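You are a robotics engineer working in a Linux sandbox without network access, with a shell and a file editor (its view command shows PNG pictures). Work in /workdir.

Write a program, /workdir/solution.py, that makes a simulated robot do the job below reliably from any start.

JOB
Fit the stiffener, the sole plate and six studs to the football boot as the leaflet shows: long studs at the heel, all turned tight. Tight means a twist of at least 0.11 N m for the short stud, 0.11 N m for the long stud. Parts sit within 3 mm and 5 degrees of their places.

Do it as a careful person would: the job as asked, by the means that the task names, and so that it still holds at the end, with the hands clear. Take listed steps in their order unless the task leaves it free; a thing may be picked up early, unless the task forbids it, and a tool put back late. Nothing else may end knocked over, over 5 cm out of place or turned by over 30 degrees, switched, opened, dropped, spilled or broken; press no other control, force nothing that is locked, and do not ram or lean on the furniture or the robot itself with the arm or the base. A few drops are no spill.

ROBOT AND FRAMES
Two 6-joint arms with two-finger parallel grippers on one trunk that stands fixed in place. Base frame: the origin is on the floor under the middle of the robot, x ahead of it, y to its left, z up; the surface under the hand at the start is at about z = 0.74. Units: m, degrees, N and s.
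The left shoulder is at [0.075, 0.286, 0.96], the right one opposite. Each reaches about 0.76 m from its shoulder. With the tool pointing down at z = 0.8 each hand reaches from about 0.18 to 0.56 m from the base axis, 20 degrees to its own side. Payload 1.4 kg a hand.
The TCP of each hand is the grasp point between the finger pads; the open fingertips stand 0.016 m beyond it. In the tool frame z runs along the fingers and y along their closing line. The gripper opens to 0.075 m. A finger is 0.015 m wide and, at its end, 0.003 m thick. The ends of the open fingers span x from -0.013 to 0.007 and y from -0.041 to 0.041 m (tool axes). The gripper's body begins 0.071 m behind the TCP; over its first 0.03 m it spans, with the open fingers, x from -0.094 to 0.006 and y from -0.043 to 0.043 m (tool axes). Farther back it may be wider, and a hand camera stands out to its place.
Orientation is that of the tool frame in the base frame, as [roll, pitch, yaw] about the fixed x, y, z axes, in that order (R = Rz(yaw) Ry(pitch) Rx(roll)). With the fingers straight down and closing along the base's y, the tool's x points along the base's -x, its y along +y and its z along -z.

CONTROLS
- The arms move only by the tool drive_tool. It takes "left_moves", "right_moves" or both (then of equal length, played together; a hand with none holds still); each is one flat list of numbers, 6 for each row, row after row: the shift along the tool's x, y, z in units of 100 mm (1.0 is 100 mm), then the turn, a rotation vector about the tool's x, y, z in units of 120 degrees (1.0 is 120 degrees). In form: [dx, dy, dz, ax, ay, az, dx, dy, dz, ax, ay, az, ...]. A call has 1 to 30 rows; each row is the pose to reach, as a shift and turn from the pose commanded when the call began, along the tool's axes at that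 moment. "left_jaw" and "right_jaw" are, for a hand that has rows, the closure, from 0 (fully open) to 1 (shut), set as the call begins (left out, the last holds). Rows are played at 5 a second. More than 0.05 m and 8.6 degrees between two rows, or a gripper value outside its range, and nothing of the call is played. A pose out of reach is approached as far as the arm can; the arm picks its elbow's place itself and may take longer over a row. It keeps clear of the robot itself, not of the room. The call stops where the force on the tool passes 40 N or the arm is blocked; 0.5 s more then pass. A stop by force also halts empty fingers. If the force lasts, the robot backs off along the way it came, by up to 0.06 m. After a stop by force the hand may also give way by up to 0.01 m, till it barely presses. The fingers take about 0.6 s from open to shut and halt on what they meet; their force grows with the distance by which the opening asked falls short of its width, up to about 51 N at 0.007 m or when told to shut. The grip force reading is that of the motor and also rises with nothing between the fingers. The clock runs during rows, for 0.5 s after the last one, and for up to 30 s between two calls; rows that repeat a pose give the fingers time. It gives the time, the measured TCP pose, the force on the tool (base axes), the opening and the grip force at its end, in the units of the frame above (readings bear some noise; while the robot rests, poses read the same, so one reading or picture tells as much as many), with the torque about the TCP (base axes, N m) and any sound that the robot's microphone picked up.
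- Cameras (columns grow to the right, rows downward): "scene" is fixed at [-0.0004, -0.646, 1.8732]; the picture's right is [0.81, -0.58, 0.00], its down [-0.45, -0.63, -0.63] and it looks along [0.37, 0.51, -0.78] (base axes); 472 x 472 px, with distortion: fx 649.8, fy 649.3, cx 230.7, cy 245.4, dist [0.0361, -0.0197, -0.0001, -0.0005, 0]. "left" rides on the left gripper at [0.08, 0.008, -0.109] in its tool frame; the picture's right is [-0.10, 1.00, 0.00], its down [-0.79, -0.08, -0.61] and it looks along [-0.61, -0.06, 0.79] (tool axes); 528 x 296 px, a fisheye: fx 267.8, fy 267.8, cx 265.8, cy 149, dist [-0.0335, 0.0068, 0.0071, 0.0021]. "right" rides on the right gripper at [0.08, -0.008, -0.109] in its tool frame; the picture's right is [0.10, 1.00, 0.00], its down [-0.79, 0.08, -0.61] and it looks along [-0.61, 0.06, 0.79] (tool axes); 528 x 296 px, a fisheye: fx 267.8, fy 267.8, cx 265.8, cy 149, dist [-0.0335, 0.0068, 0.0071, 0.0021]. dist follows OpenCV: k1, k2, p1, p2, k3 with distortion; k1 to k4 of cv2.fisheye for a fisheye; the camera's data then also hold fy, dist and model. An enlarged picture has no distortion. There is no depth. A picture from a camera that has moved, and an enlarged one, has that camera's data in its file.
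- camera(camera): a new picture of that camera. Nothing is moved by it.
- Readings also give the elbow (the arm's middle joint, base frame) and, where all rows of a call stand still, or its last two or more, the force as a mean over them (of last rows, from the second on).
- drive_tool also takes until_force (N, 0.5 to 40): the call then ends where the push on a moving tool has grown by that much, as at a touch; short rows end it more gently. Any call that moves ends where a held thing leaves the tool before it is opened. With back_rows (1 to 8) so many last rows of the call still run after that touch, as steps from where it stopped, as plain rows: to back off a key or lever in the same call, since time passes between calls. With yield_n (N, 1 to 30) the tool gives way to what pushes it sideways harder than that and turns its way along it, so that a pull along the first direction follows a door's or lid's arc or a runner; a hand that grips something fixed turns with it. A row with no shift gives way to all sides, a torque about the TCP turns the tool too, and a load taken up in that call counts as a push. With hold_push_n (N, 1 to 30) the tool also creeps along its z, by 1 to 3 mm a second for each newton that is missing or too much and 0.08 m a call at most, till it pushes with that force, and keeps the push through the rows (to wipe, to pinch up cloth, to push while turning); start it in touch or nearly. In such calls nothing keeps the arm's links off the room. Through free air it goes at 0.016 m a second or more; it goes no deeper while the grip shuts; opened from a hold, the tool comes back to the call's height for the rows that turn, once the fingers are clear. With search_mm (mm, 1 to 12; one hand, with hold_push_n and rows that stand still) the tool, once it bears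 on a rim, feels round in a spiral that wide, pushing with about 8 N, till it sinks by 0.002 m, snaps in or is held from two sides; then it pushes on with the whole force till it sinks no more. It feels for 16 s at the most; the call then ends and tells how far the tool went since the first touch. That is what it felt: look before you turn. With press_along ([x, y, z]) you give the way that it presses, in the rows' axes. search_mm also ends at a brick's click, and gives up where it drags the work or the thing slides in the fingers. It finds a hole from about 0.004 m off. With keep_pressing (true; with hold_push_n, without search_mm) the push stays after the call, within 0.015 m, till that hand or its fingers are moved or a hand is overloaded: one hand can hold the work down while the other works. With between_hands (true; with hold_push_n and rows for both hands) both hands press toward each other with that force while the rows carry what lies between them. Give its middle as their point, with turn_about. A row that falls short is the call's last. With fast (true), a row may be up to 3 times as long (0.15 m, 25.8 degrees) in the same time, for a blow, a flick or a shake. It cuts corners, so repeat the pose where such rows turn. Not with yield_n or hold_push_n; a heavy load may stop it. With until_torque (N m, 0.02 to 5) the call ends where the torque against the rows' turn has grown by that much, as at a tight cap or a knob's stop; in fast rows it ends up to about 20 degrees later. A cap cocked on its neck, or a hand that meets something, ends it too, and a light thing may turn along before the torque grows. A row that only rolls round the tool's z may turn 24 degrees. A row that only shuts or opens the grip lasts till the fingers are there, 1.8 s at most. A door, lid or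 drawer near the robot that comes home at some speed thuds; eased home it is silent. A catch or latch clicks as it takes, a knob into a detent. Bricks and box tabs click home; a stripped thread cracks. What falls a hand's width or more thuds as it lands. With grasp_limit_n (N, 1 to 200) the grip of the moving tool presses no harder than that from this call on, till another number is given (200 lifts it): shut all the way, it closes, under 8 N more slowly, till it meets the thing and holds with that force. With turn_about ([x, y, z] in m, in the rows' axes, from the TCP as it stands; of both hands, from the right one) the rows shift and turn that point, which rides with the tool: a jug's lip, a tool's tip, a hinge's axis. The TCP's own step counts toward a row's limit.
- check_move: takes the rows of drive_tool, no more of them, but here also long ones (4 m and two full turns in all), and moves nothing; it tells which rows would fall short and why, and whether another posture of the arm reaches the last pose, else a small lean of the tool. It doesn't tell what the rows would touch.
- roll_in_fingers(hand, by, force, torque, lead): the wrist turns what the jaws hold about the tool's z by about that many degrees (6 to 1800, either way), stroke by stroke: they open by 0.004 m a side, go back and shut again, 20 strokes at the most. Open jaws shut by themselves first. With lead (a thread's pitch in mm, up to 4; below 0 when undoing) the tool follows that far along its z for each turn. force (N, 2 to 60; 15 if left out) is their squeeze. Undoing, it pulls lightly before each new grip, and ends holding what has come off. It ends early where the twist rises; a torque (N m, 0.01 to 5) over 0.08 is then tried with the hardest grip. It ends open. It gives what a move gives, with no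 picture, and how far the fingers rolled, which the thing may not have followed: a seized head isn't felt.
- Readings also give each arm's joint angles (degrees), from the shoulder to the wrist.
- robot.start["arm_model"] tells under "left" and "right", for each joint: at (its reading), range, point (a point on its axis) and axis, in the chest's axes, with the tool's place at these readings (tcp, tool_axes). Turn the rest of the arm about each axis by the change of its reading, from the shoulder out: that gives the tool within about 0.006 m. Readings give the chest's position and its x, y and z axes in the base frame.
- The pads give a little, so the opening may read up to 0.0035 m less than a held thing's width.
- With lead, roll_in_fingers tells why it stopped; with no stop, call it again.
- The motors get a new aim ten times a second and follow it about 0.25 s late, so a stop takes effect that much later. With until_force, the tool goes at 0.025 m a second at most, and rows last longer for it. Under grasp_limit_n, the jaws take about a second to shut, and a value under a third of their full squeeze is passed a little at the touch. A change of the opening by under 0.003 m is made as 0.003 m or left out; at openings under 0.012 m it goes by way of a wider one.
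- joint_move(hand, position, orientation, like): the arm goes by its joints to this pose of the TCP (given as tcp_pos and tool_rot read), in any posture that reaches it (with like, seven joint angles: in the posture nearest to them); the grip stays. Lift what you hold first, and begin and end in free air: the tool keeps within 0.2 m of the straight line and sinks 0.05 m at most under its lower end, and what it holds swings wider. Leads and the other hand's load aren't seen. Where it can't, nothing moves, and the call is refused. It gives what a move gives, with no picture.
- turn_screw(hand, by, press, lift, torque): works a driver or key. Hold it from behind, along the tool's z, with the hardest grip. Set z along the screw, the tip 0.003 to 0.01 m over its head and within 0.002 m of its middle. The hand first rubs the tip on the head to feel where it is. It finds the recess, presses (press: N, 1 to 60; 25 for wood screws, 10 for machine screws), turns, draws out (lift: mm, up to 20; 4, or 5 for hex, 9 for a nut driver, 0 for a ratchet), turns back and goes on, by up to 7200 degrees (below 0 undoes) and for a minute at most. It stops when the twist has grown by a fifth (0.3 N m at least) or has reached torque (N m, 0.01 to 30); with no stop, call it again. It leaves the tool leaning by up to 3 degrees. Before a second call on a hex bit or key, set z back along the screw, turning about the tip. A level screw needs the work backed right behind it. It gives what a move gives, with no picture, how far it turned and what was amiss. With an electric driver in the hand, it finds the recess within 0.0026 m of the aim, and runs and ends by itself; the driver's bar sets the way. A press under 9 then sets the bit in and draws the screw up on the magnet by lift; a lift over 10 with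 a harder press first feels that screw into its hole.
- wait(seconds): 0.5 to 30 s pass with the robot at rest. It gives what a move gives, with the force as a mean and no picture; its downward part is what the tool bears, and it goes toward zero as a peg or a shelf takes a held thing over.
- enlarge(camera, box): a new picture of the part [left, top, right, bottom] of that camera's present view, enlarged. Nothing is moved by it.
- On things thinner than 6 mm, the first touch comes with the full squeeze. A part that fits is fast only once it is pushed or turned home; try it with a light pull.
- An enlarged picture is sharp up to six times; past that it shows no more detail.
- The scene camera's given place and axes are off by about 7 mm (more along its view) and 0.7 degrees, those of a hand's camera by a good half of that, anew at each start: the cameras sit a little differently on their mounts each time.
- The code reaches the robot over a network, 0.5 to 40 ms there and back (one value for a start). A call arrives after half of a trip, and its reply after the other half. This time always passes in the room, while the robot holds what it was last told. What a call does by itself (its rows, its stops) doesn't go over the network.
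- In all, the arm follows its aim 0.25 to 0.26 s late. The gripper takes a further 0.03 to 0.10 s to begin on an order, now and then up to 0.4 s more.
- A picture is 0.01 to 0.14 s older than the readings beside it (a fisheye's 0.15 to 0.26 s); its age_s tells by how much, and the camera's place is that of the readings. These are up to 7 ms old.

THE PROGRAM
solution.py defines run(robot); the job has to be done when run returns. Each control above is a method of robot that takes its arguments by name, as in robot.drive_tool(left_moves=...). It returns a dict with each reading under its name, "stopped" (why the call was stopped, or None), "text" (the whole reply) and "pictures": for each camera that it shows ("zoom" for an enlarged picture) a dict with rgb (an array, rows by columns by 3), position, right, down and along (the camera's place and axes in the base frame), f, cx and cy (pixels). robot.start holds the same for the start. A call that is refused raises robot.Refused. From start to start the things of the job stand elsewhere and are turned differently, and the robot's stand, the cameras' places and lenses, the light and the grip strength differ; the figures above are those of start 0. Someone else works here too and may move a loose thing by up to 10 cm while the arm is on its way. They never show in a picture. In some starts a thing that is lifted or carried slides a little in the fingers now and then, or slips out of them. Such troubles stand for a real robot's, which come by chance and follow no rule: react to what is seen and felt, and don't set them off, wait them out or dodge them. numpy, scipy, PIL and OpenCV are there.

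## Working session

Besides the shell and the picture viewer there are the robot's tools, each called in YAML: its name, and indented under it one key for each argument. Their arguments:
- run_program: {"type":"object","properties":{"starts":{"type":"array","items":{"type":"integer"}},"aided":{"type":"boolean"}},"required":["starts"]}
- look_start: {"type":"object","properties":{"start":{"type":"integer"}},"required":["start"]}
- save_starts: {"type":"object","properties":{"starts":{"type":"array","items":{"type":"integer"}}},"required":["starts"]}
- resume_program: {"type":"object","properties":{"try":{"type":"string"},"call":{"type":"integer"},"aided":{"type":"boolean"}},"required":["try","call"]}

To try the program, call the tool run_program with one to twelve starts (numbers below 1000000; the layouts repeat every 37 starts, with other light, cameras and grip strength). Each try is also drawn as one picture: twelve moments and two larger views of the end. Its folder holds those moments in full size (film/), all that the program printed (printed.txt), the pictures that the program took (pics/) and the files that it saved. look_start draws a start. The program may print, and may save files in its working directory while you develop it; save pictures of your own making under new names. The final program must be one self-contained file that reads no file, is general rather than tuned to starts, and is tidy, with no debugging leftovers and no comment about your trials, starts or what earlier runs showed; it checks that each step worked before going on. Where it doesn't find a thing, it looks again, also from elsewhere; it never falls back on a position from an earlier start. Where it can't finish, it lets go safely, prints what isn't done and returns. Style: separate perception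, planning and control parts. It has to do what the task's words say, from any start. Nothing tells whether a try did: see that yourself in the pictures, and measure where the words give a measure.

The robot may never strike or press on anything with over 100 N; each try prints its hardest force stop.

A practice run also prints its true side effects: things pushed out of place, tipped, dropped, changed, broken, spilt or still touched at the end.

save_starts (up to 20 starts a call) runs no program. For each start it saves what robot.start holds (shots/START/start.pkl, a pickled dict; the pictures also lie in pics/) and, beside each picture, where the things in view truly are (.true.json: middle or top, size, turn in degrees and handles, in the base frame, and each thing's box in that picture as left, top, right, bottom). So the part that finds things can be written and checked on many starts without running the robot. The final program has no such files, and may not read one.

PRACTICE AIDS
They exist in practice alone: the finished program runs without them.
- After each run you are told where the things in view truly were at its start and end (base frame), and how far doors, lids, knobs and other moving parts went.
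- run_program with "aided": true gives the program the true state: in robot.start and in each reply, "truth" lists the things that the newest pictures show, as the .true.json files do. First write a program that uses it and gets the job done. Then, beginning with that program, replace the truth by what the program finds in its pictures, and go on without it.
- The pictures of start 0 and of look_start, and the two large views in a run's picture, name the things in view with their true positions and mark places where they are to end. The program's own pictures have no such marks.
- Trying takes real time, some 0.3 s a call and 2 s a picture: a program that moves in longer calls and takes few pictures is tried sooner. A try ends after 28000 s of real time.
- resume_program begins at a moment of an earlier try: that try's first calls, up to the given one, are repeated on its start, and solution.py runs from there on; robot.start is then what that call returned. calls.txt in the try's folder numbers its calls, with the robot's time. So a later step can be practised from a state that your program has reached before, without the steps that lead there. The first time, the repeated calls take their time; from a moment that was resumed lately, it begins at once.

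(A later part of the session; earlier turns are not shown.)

```bash
cd /workdir && cat src/a_geometry.py src/b_shapes.py
```

```text
"""Fits the stiffener, the sole plate and six studs to a football boot.

Parts: geometry, the shapes of the things, perception, planning, control, the job.
Lengths are in metres and angles in degrees unless a name says otherwise.
"""
from collections import namedtuple
from functools import partial
from itertools import product

import cv2
import numpy as np
from scipy.ndimage import gaussian_filter1d
from scipy.optimize import least_squares
from scipy.spatial import ConvexHull
from scipy.spatial.transform import Rotation

# ====================================================================== geometry

MM = 1e-3
UP = np.array([0.0, 0.0, 1.0])


def rot_x(angle):
    c, s = np.cos(np.radians(angle)), np.sin(np.radians(angle))
    return np.array([[1, 0, 0], [0, c, -s], [0, s, c]])


def rot_y(angle):
    c, s = np.cos(np.radians(angle)), np.sin(np.radians(angle))
    return np.array([[c, 0, s], [0, 1, 0], [-s, 0, c]])


def rot_z(angle):
    c, s = np.cos(np.radians(angle)), np.sin(np.radians(angle))
    return np.array([[c, -s, 0], [s, c, 0], [0, 0, 1]])


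def pose(rotation=np.eye(3), position=(0, 0, 0)):
    result = np.eye(4)
    result[:3, :3], result[:3, 3] = rotation, position
    return result


def shift(x=0.0, y=0.0, z=0.0):
    return pose(position=(x, y, z))


def level(position, yaw):
    return pose(rot_z(yaw), position)


def inverse(frame):
    return pose(frame[:3, :3].T, -frame[:3, :3].T @ frame[:3, 3])


def carry(frame, points):
    return np.asarray(points) @ frame[:3, :3].T + frame[:3, 3]


def from_twist(twist):
    """A pose from a shift and a rotation vector in radians."""
    return pose(cv2.Rodrigues(np.array(twist[3:], float))[0], twist[:3])


def to_twist(frame):
    return np.r_[frame[:3, 3], Rotation.from_matrix(frame[:3, :3]).as_rotvec()]


def yaw_of(frame):
    return np.degrees(np.arctan2(frame[1, 0], frame[0, 0]))


def tilt_of(frame):
    return np.degrees(np.arccos(np.clip(frame[2, 2], -1, 1)))


def wrap(angle, period=360.0):
    return (angle + period / 2) % period - period / 2


def norm(vector):
    return float(np.linalg.norm(vector))


def ring(radius, z, count=24, centre=(0, 0), start=0.0):
    a = np.radians(start + np.arange(count) * 360 / count)
    return np.c_[centre[0] + radius * np.cos(a), centre[1] + radius * np.sin(a), np.full(count, z)]


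def rounded_box(half_x, half_y, radius, z):
    a = np.radians([0, 30, 60, 90])
    corner = np.c_[half_x - radius + radius * np.cos(a), half_y - radius + radius * np.sin(a)]
    return at_height(np.vstack([corner, corner[::-1] * [-1, 1], -corner, corner[::-1] * [1, -1]]), z)


def at_height(points, z):
    return np.c_[np.asarray(points)[:, :2], np.full(len(points), z)]


def along_contour(corners, step):
    """Evenly spaced points and tangents on a closed polygon."""
    sides = np.roll(corners, -1, 0) - corners
    lengths = np.linalg.norm(sides, axis=1)
    ends = np.cumsum(lengths)
    count = max(6, int(ends[-1] / step))
    way = (np.arange(count) + 0.5) * ends[-1] / count
    k = np.searchsorted(ends, way)
    tangents = sides[k] / lengths[k, None]
    return corners[k] + tangents * (way - ends[k] + lengths[k])[:, None], tangents


def faces_eye(points, tangents, eye):
    """Where the outer side of a counter-clockwise level contour is turned to the eye."""
    return tangents[:, 1] * (eye[0] - points[:, 0]) - tangents[:, 0] * (eye[1] - points[:, 1]) > 0


class Solid:
    """A convex body."""

    def __init__(self, corners, planes=None):
        self.corners = np.asarray(corners, float)
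        self.planes = np.unique(ConvexHull(corners).equations.round(7), axis=0) if planes is None else planes

    def moved(self, frame):
        normals = self.planes[:, :3] @ frame[:3, :3].T
        return Solid(carry(frame, self.corners), np.c_[normals, self.planes[:, 3] - normals @ frame[:3, 3]])

    def meets_rays(self, eye, points, margin, reach=1.0):
        """Which lines of sight to the points, drawn out by the factor reach, pass through the body."""
        height = self.planes[:, :3] @ eye + self.planes[:, 3] - margin
        slope = (points - eye) @ self.planes[:, :3].T
        crossing = -height / np.where(np.abs(slope) < 1e-12, 1e-12, slope)
        enter = np.where(slope < 0, crossing, 0).max(1, initial=0)
        return enter < np.where(slope >= 0, crossing, reach).min(1, initial=reach)

    def outline(self, eye, step, others=()):
        """Points and tangents of the silhouette, but for those in line with the other bodies."""
        ahead = self.corners.mean(0) - eye
        right = np.cross(ahead, [0.1, 0.2, 1.0])
        rays = self.corners - eye
        flat = np.c_[rays @ right, rays @ np.cross(right, ahead) / norm(ahead)] / (rays @ ahead)[:, None]
        order = cv2.convexHull((flat * 1e3).astype(np.float32), clockwise=False, returnPoints=False)[:, 0]
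        points, tangents = along_contour(self.corners[order], step)
        free = np.ones(len(points), bool)
        for other in others:
            free &= ~other.meets_rays(eye, points, 0.3 * MM, reach=2.0)
        return points[free], tangents[free]

# ====================================================================== shapes
# Boot and plate: x from heel to toe, z = 0 on the boot's sole and under the plate.
# Stud: z = 0 under its flange, x through a corner of its hexagon.

TABLE_Z = 0.74
SOLE_Z = TABLE_Z + 0.125
HOLES = np.array([[88, 27], [88, -20], [34, 28], [34, -28], [-100, -19], [-100, 19]]) * MM
HOLE_IS_HEEL = HOLES[:, 0] < 0
INSERT_TOP = 4.4 * MM
POCKET = np.array([-32, 0, -2]) * MM
PLATE_TOP = 5.1 * MM
BLOCK_TOP = 18 * MM
BLOCK_SEATS = np.array([[x, y] for x in (-50, 0, 50) for y in (-25, 25)]) * MM
THREAD_LENGTH, THREAD_PITCH = 5 * MM, 0.8 * MM
STUD_FLATS = 14 * MM

_TOE = [(53, -48.5), (78, -44.5), (99, -38.6), (116, -29.3), (129.5, -17.2), (137.6, -5.5), (140.2, 7.7),
        (137.6, 21), (129.5, 31.2), (116, 41), (99, 47.6), (78, 50), (53, 50)]
_HEEL = [(-80, 35.8), (-98, 34.3), (-116, 30.8), (-129, 23.3), (-137.5, 12), (-140, 0), (-137.5, -12),
         (-129, -23.3), (-116, -30.8), (-98, -34.3), (-80, -35.8)]
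_WAIST = [(31.5, 45.6), (19, 37.1), (6, 30.8), (-6, 26.7), (-19, 24.4), (-32, 23.6), (-45, 24.3), (-57, 26.5),
          (-69, 30.5)]
SOLE_OUTLINE = (np.array(_TOE + [(27, 44.6), (0, 36.6), (-27, 33.6), (-53, 35.2)] + _HEEL
                         + [(-53, -37.8), (-27, -40), (0, -43), (27, -47)]) * [0.9954, 0.977] - [0.2, 0]) * MM
PLATE_OUTLINE = np.array(_TOE + _WAIST + _HEEL + [(x, -y) for x, y in _WAIST[:0:-1]] + [(33, -47.2)]) * MM
BOOT_BOXES = np.array([[(0, 0, -60), (142, 52, 62)], [(0, 0, -117), (160, 75, 8)], [(-85, -60, -95), (20, 45, 25)],
                       [(70, 290, 0), (190, 110, 150)]]) * MM


def stack(*layers):
    return Solid(np.vstack(layers) * MM)


INSERT = stack(ring(4.35, 0, 16), ring(4.35, 3.55, 16), ring(3.55, 4.36, 16))
PLATED_INSERT = stack(ring(4.35, 2.8, 16), ring(4.35, 3.55, 16), ring(3.55, 4.36, 16))
FLANGE = stack(rounded_box(45, 13, 4, 0.3), rounded_box(45, 13, 4, 1.4))
RIB = stack(rounded_box(36.9, 5.7, 3, 1.7), rounded_box(36.9, 5.7, 3, 10.7), rounded_box(35.4, 4.2, 1.5, 12.1))
LUGS = [stack(rounded_box(20, 2.5, 1, 4), rounded_box(20, 2.5, 1, 12)).moved(shift(-32 * MM, y * MM))
        for y in (-21.5, 21.5)]
BLOCK = stack(rounded_box(75, 50, 1, 0), rounded_box(75, 50, 1, 18))
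STUD_FLANGE = stack(ring(9.49, 0.2), ring(9.49, 1.0))
STUD_THREAD = stack(ring(2.5, 0, 12), ring(2.5, -5, 12))
STUD_HEXAGON = {heel: stack(ring(8.05, 1.2, 6), ring(8.05, top, 6)) for heel, top in ((False, 8.85), (True, 12.9))}
STUD_TIP = {heel: stack(ring(6.7, foot), ring(4.9, foot + 5.5), ring(4.1, foot + 6.2))
            for heel, foot in ((False, 8.85), (True, 12.9))}

FINGER_CORNER = np.array([6, 0, 16]) * MM
FINGER = [stack([(6, 0, 16), (-5.5, 0, 16), (6, 3, 16), (-5.5, 3, 16)],
                [(6, 0, -11), (-30, 0, -11), (6, 7.8, -11), (-30, 7.8, -11)]),
          stack([(6, 0, -11), (-30, 0, -11), (6, 7.8, -11), (-30, 7.8, -11)],
                [(6, 0, -75), (-94, 0, -75), (6, 24, -75), (-94, 24, -75)])]
PALM = stack([(x, y, z) for x in (-100, 8) for y in (-65, 65) for z in (-110, -68)])


def hand_balls(gap):
    """Balls (x, y, z, radius) in the tool frame that cover the hand and its camera."""
    half = gap / MM / 2
    fingers = [(x, side * (half + y), z, radius) for side in (-1, 1) for x, y, z, radius in (
        (2, 1.5, 12, 4), (-4, 4, -5, 9), (-22, 4, -8, 8), (-6, 9, -35, 12), (-42, 9, -35, 12), (-10, 14, -65, 16),
        (-76, 14, -65, 16))]
    palm = [(x, y, -88, 21) for x in (-80, -46, -12) for y in (-45, 0, 45)]
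    rest = [(80, 0, -109, 16), (55, 0, -110, 10), (30, 0, -110, 10), (-44, 0, -130, 42), (-44, 0, -170, 42)]
    return np.array(fingers + palm + rest) * MM


def stud_seat(hole):
    return shift(*HOLES[hole], PLATE_TOP)


def stud_solids(heel):
    return [STUD_FLANGE, STUD_HEXAGON[heel], STUD_TIP[heel]]


def gripper_solids(gap):
    """The fingers and the palm in the tool frame."""
    mirrors = [pose(np.diag([1.0, side, 1.0]), (0, side * gap / 2, 0)) for side in (-1, 1)]
    return [part.moved(mirror) for part in FINGER for mirror in mirrors] + [PALM]
```

```bash
cd /workdir && cat src/d_planning.py
```

```text
# ====================================================================== planning
# Joints: base, shoulder, elbow, wrist pitch, wrist yaw, wrist roll.

UPPER_ARM, FOREARM, WRIST = 0.264, np.array([0.245, 0, 0.06]), 0.074
HAND = np.array([0.044, 0, 0.1663])
FLANGE_TO_TOOL = np.array([[0, 0, 1.0], [0, 1, 0], [-1, 0, 0]])
BASE = {"left": np.array([0.06, 0.3, 0.96]), "right": np.array([0.06, -0.3, 0.96])}
JOINT_AXES = (2, 1, 1, 1, 2, 2)
WRIST_RANGE = np.array([81, 81, 111])
STIFFNESS = np.radians([80, 80, 80, 10, 10, 10])  # N m for each degree
CRUISE_Z = SOLE_Z + 0.068
RIB_GRIP_Z, LUG_GRIP_Z, STUD_GRIP_Z = 4.2 * MM, 6.9 * MM, 2.6 * MM
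TURNING_GRIP_Z = 3.4 * MM
FIRST_TURN, STROKE = 30, 60
STUD_ORDER = (0, 2, 1, 3, 5, 4)
TIGHT = 2 * 0.11  # N m: twice what is asked, as the twist is read only roughly


class Trouble(Exception):
    """A step cannot go on as it is."""


def attitude(heading, pitch):
    """The tool's axes with upright pads, the fingers leaning from straight down by pitch toward heading."""
    return rot_z(heading) @ rot_y(-pitch) @ np.diag([-1.0, 1, -1])


def corner_pose(place, heading, pitch):
    """The tool's pose that puts the fingertips' lowest corners to both sides of that place."""
    return pose(attitude(heading, pitch), place) @ shift(*-FINGER_CORNER)


def bearing(side, place):
    return np.degrees(np.arctan2(place[1] - BASE[side][1], place[0] - BASE[side][0]))


def links(side, q):
    """The frames of the six joints."""
    steps = [pose(rot_z(q[0]), BASE[side]), pose(rot_y(q[1]), (0.02, 0, 0)), pose(rot_y(q[2] - 90), (0, 0, UPPER_ARM)),
             pose(rot_y(q[3]), FOREARM), pose(rot_z(q[4]), (WRIST, 0, 0)), pose(rot_x(q[5]) @ FLANGE_TO_TOOL)]
    frames = [steps[0]]
    for step in steps[1:]:
        frames.append(frames[-1] @ step)
    return frames


def forward(side, q):
    return links(side, q)[-1] @ shift(*HAND)


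def solve_joints(side, tool):
    """The joints for a pose of the tool, or None if it is too far."""
    wrist = carry(tool, -HAND) - BASE[side]
    base = np.degrees(np.arctan2(wrist[1], wrist[0]))
    fingers = rot_z(-base) @ tool[:3, 2]
    dip, yaw = np.arctan2(-fingers[2], fingers[0]), np.degrees(np.arcsin(fingers[1]))
    out, up = np.hypot(*wrist[:2]) - 0.02 - WRIST * np.cos(dip), wrist[2] + WRIST * np.sin(dip)
    fore = norm(FOREARM)
    cosine = (out ** 2 + up ** 2 - UPPER_ARM ** 2 - fore ** 2) / (2 * UPPER_ARM * fore)
    if abs(cosine) > 1:
        return None
    bend = np.arccos(cosine)
    shoulder = np.degrees(np.arctan2(out, up) - np.arctan2(fore * np.sin(bend), UPPER_ARM + fore * cosine))
    elbow = np.degrees(bend + np.arctan2(FOREARM[2], FOREARM[0]))
    rest = (rot_z(base) @ rot_y(np.degrees(dip)) @ rot_z(yaw)).T @ tool[:3, :3] @ FLANGE_TO_TOOL.T
    return np.array([base, shoulder, elbow, np.degrees(dip) - shoulder - elbow + 90, yaw,
                     np.degrees(np.arctan2(rest[2, 1], rest[1, 1]))])


def ease(q):
    """How many degrees a posture has to spare before a limit or a nearly straight elbow."""
    if q is None:
        return -np.inf
    return min((q[2] - 42) / 2, 150 - q[2], q[1] + 60, *(WRIST_RANGE - np.abs(q[3:])))


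def ease_at(side, tool):
    return ease(solve_joints(side, tool))


def levers(side, q, point):
    """How far a point of the tool goes for one degree of each joint, as columns."""
    frames = links(side, q)
    place = carry(frames[-1], HAND + point)
    return np.radians([np.cross(frame[:3, k], place - frame[:3, 3]) for frame, k in zip(frames, JOINT_AXES)]).T


def weight_torques(side, q):
    """What the arm's own weight does at each joint, in N m."""
    frames = links(side, q)
    at = [frame[:3, 3] for frame in frames]
    masses = [(1.3, (at[1] + at[2]) / 2, 1), (1.0, (at[2] + at[3]) / 2, 2), (0.45, 0.3 * at[3] + 0.7 * at[4], 3),
              (0.4, carry(frames[5], [0, 0, 0.03]), 4), (0.6, carry(frames[5], [0.025, 0, 0.08]), 5)]
    axes = [frame[:3, k] for frame, k in zip(frames, JOINT_AXES)]
    moments = [sum(mass * (centre - at[j]) for mass, centre, link in masses if link >= j) for j in range(6)]
    return np.array([9.81 * (moment[0] * axis[1] - moment[1] * axis[0]) for moment, axis in zip(moments, axes)])


class Calibration:
    """Tells the true pose of a hand and its camera from the motors' readings.

    The unknowns are the joints' zeros, their sag under weight, their play, the camera's seat on the
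    hand and the place of the boot, which stands still and serves as the target.
    """

    EXPECTED = np.r_[np.zeros(6), 0.08, 0.04, 0.08, 0.3, 0.5, 0.5, 0.13, 0.01, 0.01, 0.06, 0.18, 0.16, np.zeros(10)]
    SPREAD = np.r_[np.full(6, 2.0), 0.02, 0.02, 0.05, 0.2, 0.3, 0.1, 0.06, 0.01, 0.01, 0.06, 0.1, 0.1,
                   4, 4, 4, 0.4, 0.4, 0.4, 30, 30, 2.5, 5]

    def __init__(self, side, mount):
        self.side, self.given_mount = side, mount
        self.values = self.EXPECTED.copy()
        self.first_boot, self.fingers, self.records = None, None, []

    def error(self, load, slack, values=None):
        values = self.values if values is None else values
        return values[:6] + values[6:12] * load - values[12:18] * slack

    @property
    def play(self):
        return np.maximum(self.values[12:18], 0.02)

    def readings_for(self, true):
        return true - self.error(weight_torques(self.side, true - self.values[:6]), 0.0)

    def mount(self, values=None):
        values = self.values if values is None else values
        return self.given_mount @ from_twist(np.r_[values[18:21] * MM, np.radians(values[21:24])])

    def boot(self, values=None):
        values = self.values if values is None else values
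        return self.first_boot @ level(values[24:27] * MM, values[27])

    @staticmethod
    def _whitener(sighting, millimetres, degrees):
        spread = np.linalg.inv(sighting.information + np.eye(6))
        return np.linalg.cholesky(np.linalg.inv(
            spread + np.diag(np.r_[[millimetres * MM] * 3, [np.radians(degrees)] * 3] ** 2))).T

    def add_fingers(self, sighting):
        self.fingers = (inverse(sighting.pose), self._whitener(sighting, 0.15, 1.0))
        self.solve()

    def add_boot(self, q, load, slack, sighting):
        if self.first_boot is None:
            seen = forward(self.side, q + self.error(load, slack)) @ self.mount() @ sighting.pose
            self.first_boot = level([*seen[:2, 3], SOLE_Z], yaw_of(seen))
        self.records.append((q, load, slack, inverse(sighting.pose), self._whitener(sighting, 0.4, 0.1)))
        self.solve()

    def _misfit(self, values):
        seat = inverse(self.mount(values))
        parts = [(values - self.EXPECTED) / self.SPREAD]
        if self.fingers:
            parts.append(self.fingers[1] @ to_twist(self.fingers[0] @ seat))
        for q, load, slack, unseen, whitener in self.records:
            tool = forward(self.side, q + self.error(load, slack, values))
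            parts.append(whitener @ to_twist(unseen @ seat @ inverse(tool) @ self.boot(values)))
        return np.concatenate(parts)

    def solve(self):
        self.values = least_squares(self._misfit, self.values, loss="soft_l1", f_scale=2.0, x_scale=self.SPREAD,
                                    max_nfev=12).x


def corner_of(tool):
    return carry(tool, FINGER_CORNER)


def heading_of(tool):
    return np.degrees(np.arctan2(-tool[0, 1], tool[1, 1]))


def pitch_of(tool):
    fingers = rot_z(-heading_of(tool)) @ tool[:3, 2]
    return np.degrees(np.arctan2(fingers[0], -fingers[2]))


def polar(side, tool):
    """Bearing, distance and height of the fingertips, and the hand's swing from the bearing and its pitch."""
    place = corner_of(tool)
    angle = bearing(side, place)
    return np.array([angle, norm((place - BASE[side])[:2]), place[2], wrap(heading_of(tool) - angle), pitch_of(tool)])


def within_reach(side, angle, distance, z, swing, pitch, spare=0.0):
    """The pose with these polar figures, drawn in toward the arm's base as far as it takes."""
    tools = [corner_pose([*(BASE[side] + rot_z(angle) @ [d, 0, 0])[:2], z], angle + swing, pitch)
             for d in np.arange(distance, min(distance, 0.25) - 0.005, -0.01)]
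    return next((tool for tool in tools if ease_at(side, tool) >= spare),
                max(tools, key=lambda tool: ease_at(side, tool)))


def route(side, start, goal):
    """Poses that lead from start to goal: up, across above everything on the table, and down."""
    def climb(tool):
        angle, distance, z, swing, pitch = polar(side, tool)
        spare = min(0.0, ease_at(side, tool))
        heights = np.linspace(z, CRUISE_Z, 2 + int((CRUISE_Z - z) / 0.03))[1:] if z < CRUISE_Z else []
        return [tool] + [within_reach(side, angle, distance, height, swing, pitch, spare) for height in heights]

    up, down = climb(start), climb(goal)
    first, last = polar(side, up[-1]), polar(side, down[-1])
    count = int(np.abs((last - first) / [8, 0.06, 0.06, 15, 15]).max()) + 1
    across = [within_reach(side, *figures) for figures in np.linspace(first, last, count + 1)[1:-1]]
    return up[1:] + across + down[::-1]


def backed_off(side, tool, height):
    """The pose from which the shoulder alone lowers the fingertips by that much to this pose."""
    q = solve_joints(side, tool)
    if q is None:
        return shift(z=height) @ tool
    return forward(side, q + np.eye(6)[1] * height / levers(side, q, FINGER_CORNER)[2, 1])


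def level_as(goal, tool, point, degrees):
    """The goal, but leaning about the point as the tool does if that is within so many degrees of it."""
    turn = tool[:3, :3] @ goal[:3, :3].T
    lean = turn @ rot_z(-yaw_of(turn))
    centre = carry(goal, point)
    return goal if tilt_of(lean) > degrees else pose(lean, centre) @ shift(*-centre) @ goal


def is_seated(offset):
    """Whether a flat part, that far off its seat, lies in it."""
    return (norm(offset[:2, 3]) < 1.8 * MM and offset[2, 3] < 1.0 * MM and abs(yaw_of(offset)) < 1.8
            and tilt_of(offset) < 2.5)


def balls_at(tool, gap):
    balls = hand_balls(gap)
    return carry(tool, balls[:, :3]), balls[:, 3]


def room_beside_boot(tool, gap, boot):
    """How far the hand keeps from the boot, its stand and the leaflet behind them."""
    centres, radii = balls_at(tool, gap)
    local = carry(inverse(boot), centres)
    return min((np.linalg.norm(np.maximum(np.abs(local - middle) - half, 0), axis=1) - radii).min()
               for middle, half in BOOT_BOXES)


def room_between(tool, other, gap=0.075):
    (centres, radii), (others, other_radii) = balls_at(tool, gap), balls_at(other, gap)
    return (np.linalg.norm(centres[:, None] - others, axis=2) - radii[:, None] - other_radii).min()


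def looking_pose(mount, target, heading, elevation, distance, slant):
    """The pose from which the camera sees the target that many degrees (slant) off the fingers' direction."""
    axes = attitude(heading, 90 - elevation - slant)
    eye = target - distance * rot_z(heading) @ rot_y(elevation)[:, 0]
    return pose(axes, eye - axes @ mount[:3, 3])


def overlook(side, mount, target, distance):
    """A pose that shows the target from well above, clear of the fingers."""
    tools = [looking_pose(mount, target, bearing(side, target), elevation, distance, 18)
             for elevation in range(64, 25, -4)]
    return max(tools, key=lambda tool: min(10, ease_at(side, tool)))


def watching_pose(side, mount, target, heading, elevation, others):
    """The nearest pose from which to watch the target along about that heading, clear of the other hand's poses."""
    for distance in np.arange(0.22, 0.46, 0.02):
        for turn, rise, slant in product((0, 10, -10), (0, -5), (20, 27, 36)):
            tool = looking_pose(mount, target, heading + turn, elevation + rise, distance, slant)
            if (ease_at(side, tool) > 5 and balls_at(tool, 0.075)[0][:, 2].min() > SOLE_Z + 0.04
                    and min(room_between(tool, other) for other in others) > 0.04):
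                return tool
    raise Trouble("the %s camera finds no place to watch from" % side)


def rib_grasp(side, part, boot):
    """A pose and an opening to take the stiffener by its rib and lay it in the pocket, or None.

    The jaws may be askew: the light part turns to lie flat between them as they shut.
    """
    for skew in range(0, 31, 5):
        gap, options = 0.034 + 0.0005 * skew, []
        for sign, flip, ahead, pitch in product({-1, 1} if skew else {0}, (0, 180), (-0.016, 0, 0.016), (38, 42, 46)):
            grip = corner_pose([ahead, 0, RIB_GRIP_Z], 0, pitch)
            tool = part @ pose(rot_z(flip)) @ level([ahead, 0, 0], sign * skew) @ shift(-ahead) @ grip
            spare = min(ease_at(side, tool), ease_at(side, boot @ shift(*(POCKET + 0.02 * UP)) @ grip),
                        (room_beside_boot(tool, gap, boot) - 0.012) / MM)
            if spare >= 2:
                options.append((min(spare, 12) - abs(ahead) * 150 - 0.2 * pitch, tool))
        if options:
            return max(options, key=lambda option: option[0])[1], gap
    return None


def raking_poses(side, part):
    """Two poses between which the shut fingertips draw one end of the stiffener toward the arm."""
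    end = min((carry(part, [x, 0, 5 * MM]) for x in (-0.026, 0.026)), key=lambda p: norm(p - BASE[side]))
    outward = rot_z(bearing(side, end))[:, 0]
    for pitch, roll in ((44, 0), (48, 0), (52, 30), (56, 30)):
        axes = attitude(bearing(side, end), pitch) @ rot_z(roll)
        tools = [pose(axes, end + way * outward) @ shift(*-FINGER_CORNER) for way in (0.022, -0.04)]
        if ease_at(side, tools[0]) > (2 if pitch < 56 else -3):
            return tools
    raise Trouble("the stiffener lies out of reach")


def lug_grasp(side, part, boot):
    """A pose and an opening to take the plate by the ends of the lug that will lie nearer to the arm."""
    toward = np.sign(carry(inverse(boot), BASE[side])[1])
    grips = [corner_pose([POCKET[0], toward * 21.5 * MM, LUG_GRIP_Z], -toward * 90, pitch) for pitch in (30, 35, 40)]
    grip = max(grips, key=lambda g: min(10, ease_at(side, part @ g), ease_at(side, boot @ shift(z=0.03) @ g)))
    return part @ grip, 0.058


def stud_grasp(side, stud, pitch, boot):
    """The ease of taking a standing stud by two flats with that pitch, and the best heading for it."""
    place = carry(stud, [0, 0, STUD_GRIP_Z])
    ahead = bearing(side, place)
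    options = []
    for swing in wrap(yaw_of(stud) - ahead, 60) + np.array([-60, 0, 60]):
        tool = corner_pose(place, ahead + swing, pitch)
        options.append((min(8, ease_at(side, tool), (room_beside_boot(tool, 0.032, boot) - 0.008) / MM)
                        - 0.04 * abs(swing), ahead + swing))
    return max(options)


def sweep(side, place, pitch, span):
    """The ease and the lowest heading of the easiest turn of that span round a standing stud."""
    headings = round(bearing(side, place)) + np.arange(-60, 61, 5)
    eases = [ease_at(side, corner_pose(place, heading, pitch)) for heading in headings]
    count = span // 5 + 1
    return max((min(eases[k:k + count]), headings[k]) for k in range(len(headings) - count + 1))


def stud_transfer(side, stud, seat, boot):
    """The pitch, the heading in the block and the heading on the boot with which to move a stud."""
    options = []
    for pitch in (35, 40, 45, 50):
        taking, heading = stud_grasp(side, stud, pitch, boot)
        setting, low = sweep(side, seat[:3, 3], pitch, FIRST_TURN)
        options.append((min(taking, setting) - 0.1 * abs(pitch - 39), pitch, heading, low + FIRST_TURN))
    return max(options)[1:]


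def stroke_plan(side, place):
    """The pitch and the lowest heading for the strokes that turn a stud."""
    options = {pitch: sweep(side, place, pitch, STROKE + 10) for pitch in (35, 40, 45)}
    pitch = max(options, key=lambda pitch: min(10, options[pitch][0]) - 0.1 * pitch)
    return pitch, options[pitch][1]
```

```bash
cd /workdir && cat src/e_control.py
```

```text
# ====================================================================== control

class Stopped(Trouble):
    """The robot ended a move early."""


class Arm:
    """One arm with its camera. Poses are true ones, as far as the calibration knows.

    The joints are springs with dry friction, so the arm keeps its own aim for each joint and sends that as rows.
    """

    LOOSE = np.array([1, 0, 0, 0, 1, 1])  # joints whose play no weight takes up

    def __init__(self, robot, side):
        self.robot, self.side = robot, side
        self.slack, self.q = np.zeros(6), None
        picture = robot.start["pictures"][side]
        self.lens = View(picture)
        left, _, right = np.linalg.svd(np.array([picture["right"], picture["down"], picture["along"]]).T)
        camera = pose(left @ right, picture["position"])
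        self.calibration = Calibration(side, inverse(self._read_pose(robot.start)) @ camera)
        self._take(robot.start)
        self.aim, self.adrift, self.shut = self.q.copy(), False, False
        self.lag = {1: np.array([0.3, 1.0, 0.7, 0.9, 0.65, 0.6]), -1: -np.array([0.3, 1.4, 1.2, 0.9, 0.65, 0.6])}
        self.kick = {1: np.array([0.42, 2.0, 1.0, 1.5, 1.1, 1.0]), -1: np.array([0.42, 2.3, 1.9, 1.5, 1.1, 1.0])}

    # ---- readings

    def _read_pose(self, reply):
        rotation = Rotation.from_euler("xyz", reply[self.side + "_tool_rot"], degrees=True).as_matrix()
        return pose(rotation, reply[self.side + "_tcp_pos"])

    def _take(self, reply):
        """Reads the joints, refined by the tool's place, which is told more finely than they are."""
        angles = np.array(reply[self.side + "_joint angles"])[[0, 1, 3, 4, 5, 6]] - [0, 0, 0, 0, 90, 0]
        q = angles * ([-1, 1, 1, 1, 1, -1] if self.side == "left" else [1, 1, 1, 1, -1, 1])
        slope = levers(self.side, q, np.zeros(3))
        miss = np.array(reply[self.side + "_tcp_pos"]) - forward(self.side, q)[:3, 3]
        q = q + slope.T @ np.linalg.solve(slope @ slope.T + 1e-6 * np.eye(3), miss)
        if self.q is not None:
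            self.slack = np.clip(self.slack + (q - self.q) / self.calibration.play, -1, 1)
        self.q, self.gap, self.reply = q, reply[self.side + "_finger_gap"], reply

    @property
    def rest(self):
        """How far the aim lies from a joint that no spring pulls."""
        return (self.lag[1] + self.lag[-1]) / 2

    @property
    def friction(self):
        return (self.lag[1] - self.lag[-1]) / 2

    @property
    def load(self):
        return weight_torques(self.side, self.q) - STIFFNESS * (self.aim - self.q - self.rest)

    @property
    def joints(self):
        return self.q + self.calibration.error(self.load, self.slack)

    @property
    def tool(self):
        return forward(self.side, self.joints)

    @property
    def camera(self):
        return self.tool @ self.calibration.mount()

    @property
    def boot(self):
        return self.calibration.boot()

    @property
    def holds(self):
        return self.shut and self.gap > 2 * MM

    def joints_for(self, tool):
        q = solve_joints(self.side, tool)
        if ease(q) < -5:
            raise Trouble("a pose is out of reach of the %s arm" % self.side)
        return q

    # ---- moves

    def play(self, aims, gap=None, **options):
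        """Sends aims for the joints as rows, 30 to a call."""
        for first in range(0, len(aims), 30):
            back = inverse(forward(self.side, self.aim))
            twists = np.array([to_twist(back @ forward(self.side, q)) for q in aims[first:first + 30]])
            options[self.side + "_moves"] = np.c_[twists[:, :3] * 10, np.degrees(twists[:, 3:]) / 120].ravel().tolist()
            if gap is not None:
                options[self.side + "_jaw"], self.shut = float(np.clip(1 - gap / 0.075, 0, 1)), gap == 0
            self._take(self.robot.drive_tool(**options))
            self.aim = np.array(aims[first:first + 30][-1], float)
            cause = self.reply["stopped"] or ("out of reach" if "out of reach" in self.reply["text"] else None)
            if cause or self.adrift:
                self.anchor()
            if cause:
                raise Stopped("the %s arm was stopped (%s)" % (self.side, cause))

    def anchor(self):
        """Aims the arm at the place where it is; after a stop its aim is not known."""
        self.aim, self.adrift = self.q.copy(), False
        tool = forward(self.side, self.aim)
        try:
            self._take(self.robot.joint_move(
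                hand=self.side, position=tool[:3, 3].tolist(), like=self.reply[self.side + "_joint angles"],
                orientation=Rotation.from_matrix(tool[:3, :3]).as_euler("xyz", degrees=True).tolist()))
        except self.robot.Refused:
            self.adrift = True

    def rows(self, aims, pace=1.0):
        """Rows from the present aim through these aims, as long as the pace allows."""
        result, last = [], self.aim
        for aim in aims:
            count = 1
            while True:
                between = np.linspace(last, aim, count + 1)
                frames = [forward(self.side, q) for q in between]
                steps = np.array([to_twist(inverse(a) @ b) for a, b in zip(frames, frames[1:])])
                excess = max(np.linalg.norm(steps[:, :3], axis=1).max() / (0.045 * pace),
                             np.degrees(np.linalg.norm(steps[:, 3:], axis=1).max()) / (8 * pace))
                if excess <= 1:
                    break
                count = max(count + 1, int(count * excess))
            result += list(between[1:])
            last = aim
        return result

    def led(self, way):
        """Aims that lead the joints along a way by as much as play and friction hold them back."""
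        aims, last, side = [], self.joints, self.slack
        for q in way:
            share = np.clip((q - last) / 0.3, -1, 1)
            side = np.where(np.abs(share) > 0.3, np.sign(share), side)
            drive = np.where(self.LOOSE & (np.abs(share) < 0.5), 0.5 * side, share)
            aims.append(self.calibration.readings_for(q) + self.calibration.play * side + self.rest
                        + drive * self.friction)
            last = q
        return aims

    def move(self, *tools, pace=1.0, gap=None, hold=3, **options):
        """Goes through the poses, straight in the joints from one to the next."""
        self.move_joints([self.joints_for(tool) for tool in tools], pace, gap, hold, **options)

    def move_joints(self, way, pace=1.0, gap=None, hold=3, **options):
        travel = way[-1] - (way[-2] if len(way) > 1 else self.joints)
        aims = self.rows(self.led(way), pace)
        self.play(aims + aims[-1:] * hold, gap, **options)
        for j in np.nonzero(np.abs(travel) > 2.5)[0]:
            lag = self.lag[int(np.sign(travel[j]))]
            lag[j] += 0.25 * np.clip(self.aim[j] - self.q[j] - lag[j], -0.5, 0.5)

    def travel(self, goal, pace=1.0, gap=None):
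        self.move(*route(self.side, self.tool, goal), pace=pace, gap=gap)

    def at_ease(self, slack=None):
        """Offsets of the aim that leave each joint well within its friction, and its play taken up."""
        return self.rest + 0.5 * self.LOOSE * self.friction * (self.slack if slack is None else slack)

    def relax(self):
        self.play(self.rows([self.q + self.at_ease()]) + [self.q + self.at_ease()] * 2)

    def nudge(self, change):
        """Moves joints by less than their friction would let them, with one short kick each.

        The base is drawn along slowly instead, as the heavy arm would coast on through its play.
        """
        before, change = self.joints, np.clip(change, -1.0, 1.0)
        sign = np.sign(change)
        slack = np.where(sign, sign, self.slack)
        start = self.q + self.calibration.play * (slack - self.slack)
        kick = np.where(sign > 0, self.kick[1], self.kick[-1])
        peak = np.where(sign, start + sign * kick + change / 0.6, start + self.at_ease())
        after = start + change + self.at_ease(slack)
        drawn = np.linspace(self.q[0] + 0.6 * sign[0] * kick[0], start[0] + change[0] + sign[0] * kick[0],
                            2 + int(abs(start[0] + change[0] - self.q[0]) / 0.12)) if sign[0] else []
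        peak[0] = after[0] = drawn[0] if sign[0] else self.aim[0]
        rows = self.rows([peak, after], 1.05)
        if len(rows) > 2 and np.count_nonzero(change) > 1:
            first = np.where(np.arange(6) == np.argmax(np.abs(peak - self.aim) * [1, 2, 1, 0.5, 0.5, 0.1]), change, 0)
            self.nudge(first)
            return self.nudge(change - first)
        if sign[0]:
            rows += [np.r_[base, after[1:]] for base in [*drawn[1:], drawn[-1], drawn[-1]]]
            after[0] = drawn[-1] - 0.4 * sign[0] * kick[0]
        self.play(rows + [after] * 2)
        went = (self.joints - before) * sign
        for j in np.nonzero(change)[0]:
            kick, short = self.kick[int(sign[j])], abs(change[j]) - went[j]
            stuck = went[j] < min(0.04, 0.4 * abs(change[j]))
            kick[j] = np.clip(kick[j] + ((0.1 if j else 0.03) + 0.5 * short if stuck else np.clip(0.5 * short, -0.3, 0.3)),
                              0.1, 3.4)

    def correction(self, goal, point, within, height, degrees):
        """The change of the joints that is still due before the tool is at the goal.

        Small misses are left to the base, the wrist's pitch and, for the height, the shoulder.
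        """
        tool, q = self.tool, self.joints
        slope = levers(self.side, q, point)
        if np.degrees(norm(to_twist(inverse(tool) @ goal)[3:])) > degrees:
            change = self.joints_for(goal) - q
            return np.where(np.abs(change) > [0.03, 0.06, 0.08, 0.1, 0.15, 0.15], change, 0)
        change = np.zeros(6)
        change[[0, 1, 3]] = np.linalg.solve(slope[:, [0, 1, 3]], carry(goal, point) - carry(tool, point))
        effect = np.linalg.norm(slope * change, axis=0) / MM
        return np.where(effect > [within, height, 0, within, 0, 0], change, 0)

    def settle(self, goal, point=FINGER_CORNER, within=0.5, height=0.8, degrees=1.5, tries=12):
        """Brings a point of the tool to its place in the goal pose, within so many mm across and in height."""
        for _ in range(tries):
            change = self.correction(goal, point, within, height, degrees)
            if not change.any():
                return True
            if np.abs(change).max() > 2.0:
                self.move_joints([self.joints + change], pace=0.3)
            else:
                self.nudge(change)
        return False

    def pushing(self, q, newtons):
        """What the aims must lie beyond the joints for the fingertips to push down with that force."""
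        return -newtons * np.degrees(levers(self.side, q, FINGER_CORNER)[2]) / STIFFNESS

    def lower(self, depth):
        """Lets the fingertips down by the shoulder alone, or up if the depth is negative."""
        start = self.q + self.at_ease()
        turn = -depth / levers(self.side, self.q, FINGER_CORNER)[2, 1]
        slip = np.sign(depth) * (self.friction[1] + 0.15)
        aims = [start + np.eye(6)[1] * (slip + part) for part in np.linspace(0, turn, 4)]
        self.play(self.rows(aims) + aims[-1:] * 3)

    def press(self, newtons):
        """Pushes straight down on what the fingers hold against."""
        aim = self.q + self.at_ease() + self.pushing(self.q, newtons) + np.eye(6)[1] * self.friction[1]
        self.play(self.rows([aim], 0.3) + [aim] * 3)

    def swing(self, tool, place, first, last, newtons=0.0, wait=0, gap=None, **options):
        """Takes the hand through that pose, turned from first to last about the upright through the place."""
        angles = np.linspace(first, last, 1 + max(1, int(np.ceil(abs(last - first) / 7))))[1:]
        way = [self.joints_for(level(place, angle) @ shift(*-place) @ tool) for angle in angles]
        aims = [aim + self.pushing(q, newtons) for aim, q in zip(self.led(way), way)]
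        self.play([self.aim] * wait + self.rows(aims) + aims[-1:] * 2, gap, **options)

    @property
    def twist(self):
        """The torque on the tool about the upright, with the joints' friction in it."""
        return self.reply[self.side + "_moment"][2]

    def withdraw(self, gap, height):
        """Lets go and lifts the hand."""
        self.relax()
        self.grip(gap)
        self.move(backed_off(self.side, self.tool, height), pace=0.4)

    def grip(self, gap, newtons=None, rows=3):
        options = {} if newtons is None else {"grasp_limit_n": newtons}
        self.play([self.aim] * rows, gap, **options)

    # ---- pictures

    def picture(self):
        return View(self.robot.camera(camera=self.side)["pictures"][self.side])

    def close_up(self, points, margin=8 * MM):
        """An enlarged picture of these places."""
        points = carry(inverse(self.camera), points)
        pixels = self.lens.pixels(points)
        border = margin / MM * self.lens.pixels_per_mm(points).max()
        low, high = pixels.min(0) - border, pixels.max(0) + border
        half = np.clip((high - low) / 2, 44, self.lens.size / 2)
        middle = np.clip((low + high) / 2, half, self.lens.size - half)
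        box = [int(v) for v in np.r_[middle - half, middle + half]]
        return View(self.robot.enlarge(camera=self.side, box=box)["pictures"]["zoom"])

    def close_ups(self, thing, frame, margin=8 * MM):
        """Enlarged pictures of a thing: a long one in two halves."""
        points = thing.outline
        halves = [points[points[:, 0] < 0.02], points[points[:, 0] > -0.02]] if thing.marks else [points]
        return [self.close_up(carry(frame, half), margin) for half in halves]

    def blockers(self, solids=()):
        """The gripper and these bodies of the base frame, in the camera's frame."""
        seat, back = inverse(self.calibration.mount()), inverse(self.camera)
        return [solid.moved(seat) for solid in gripper_solids(self.gap)] + [solid.moved(back) for solid in solids]

    def locate(self, views, model, guess, spread, reach_mm=0, turn=0, solids=(), flat=True):
        """Fits a thing near the guessed pose; the sighting's pose is in the base frame.

        It is first sought in its own plane if it is flat, else across the line of sight.
        """
        camera, blockers = self.camera, self.blockers(solids)
        frame = inverse(camera) @ guess
        if reach_mm:
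            frame = (slide(views, frame, model, blockers, reach_mm, turn) if flat
                     else slide_across(views, frame, model, blockers, reach_mm))
        wide = (7, 5, 4) if reach_mm >= 15 else ()
        sighting = align(views, frame, model, blockers, spread, wide + (3, 2, 1.3, 0.8, 0.6))
        return sighting._replace(pose=camera @ sighting.pose)


class Wrench:
    """A hand that turns a standing stud by its flats, in strokes that end at the heading low."""

    def __init__(self, arm, pitch, low, heading):
        self.arm, self.pitch, self.low, self.heading = arm, pitch, low, heading
        self.idle, self.snug, self.offset = [], False, np.zeros(3)

    def turn(self, place, heading, **options):
        try:
            self.arm.swing(corner_pose(place, 0, self.pitch), place, self.heading, heading, **options)
            self.heading = heading
        except Stopped:
            self.heading = heading_of(self.arm.tool)
            raise

    @property
    def twist(self):
        """The twist on the stud: what the arm reads beyond the friction of the idle strokes."""
        return self.arm.twist - (np.median(self.idle) if self.idle else 0.15)

    def stroke(self, place, wary):
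        """One stroke, with a light grip till the stud is snug; tells whether it is tight."""
        if not self.snug:
            try:
                self.turn(place, self.low, wait=6, gap=0, grasp_limit_n=12, **({"until_torque": 0.1} if wary else {}))
                self.snug = self.twist > 0.1
                if not self.snug:
                    self.idle.append(self.arm.twist)
            except Stopped as e:
                log(e)
                self.snug = True
            state(self.arm, "turned", place)
        return self.snug and self.tighten(place)

    def tighten(self, place):
        """Goes on in small steps with the hardest grip."""
        self.arm.grip(0, 200, rows=6)
        if abs(self.arm.gap - STUD_FLATS) > 2.5 * MM:
            raise Trouble("the fingers have lost the stud")
        twists = []
        while self.heading > self.low - 3:
            self.turn(place, self.heading - 3)
            twists.append(self.twist)
            state(self.arm, "step %.2f" % twists[-1], place)
            if len(twists) > 1 and min(twists[-2:]) > 0.8 * TIGHT and np.mean(twists[-2:]) > TIGHT:
                return True
        self.snug = len(twists) < 8 or max(twists[-3:]) > 0.06
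        self.arm.relax()
        return False

    def go_back(self, place):
        """Opens and turns back to the next pair of flats, making up for the miss of the time before."""
        self.turn(place + self.offset, self.heading + STROKE, wait=2, gap=0.03)
        state(self.arm, "back", place)
        self.offset = np.clip(self.offset + 0.6 * (place - corner_of(self.arm.tool)), -5 * MM, 5 * MM)
```

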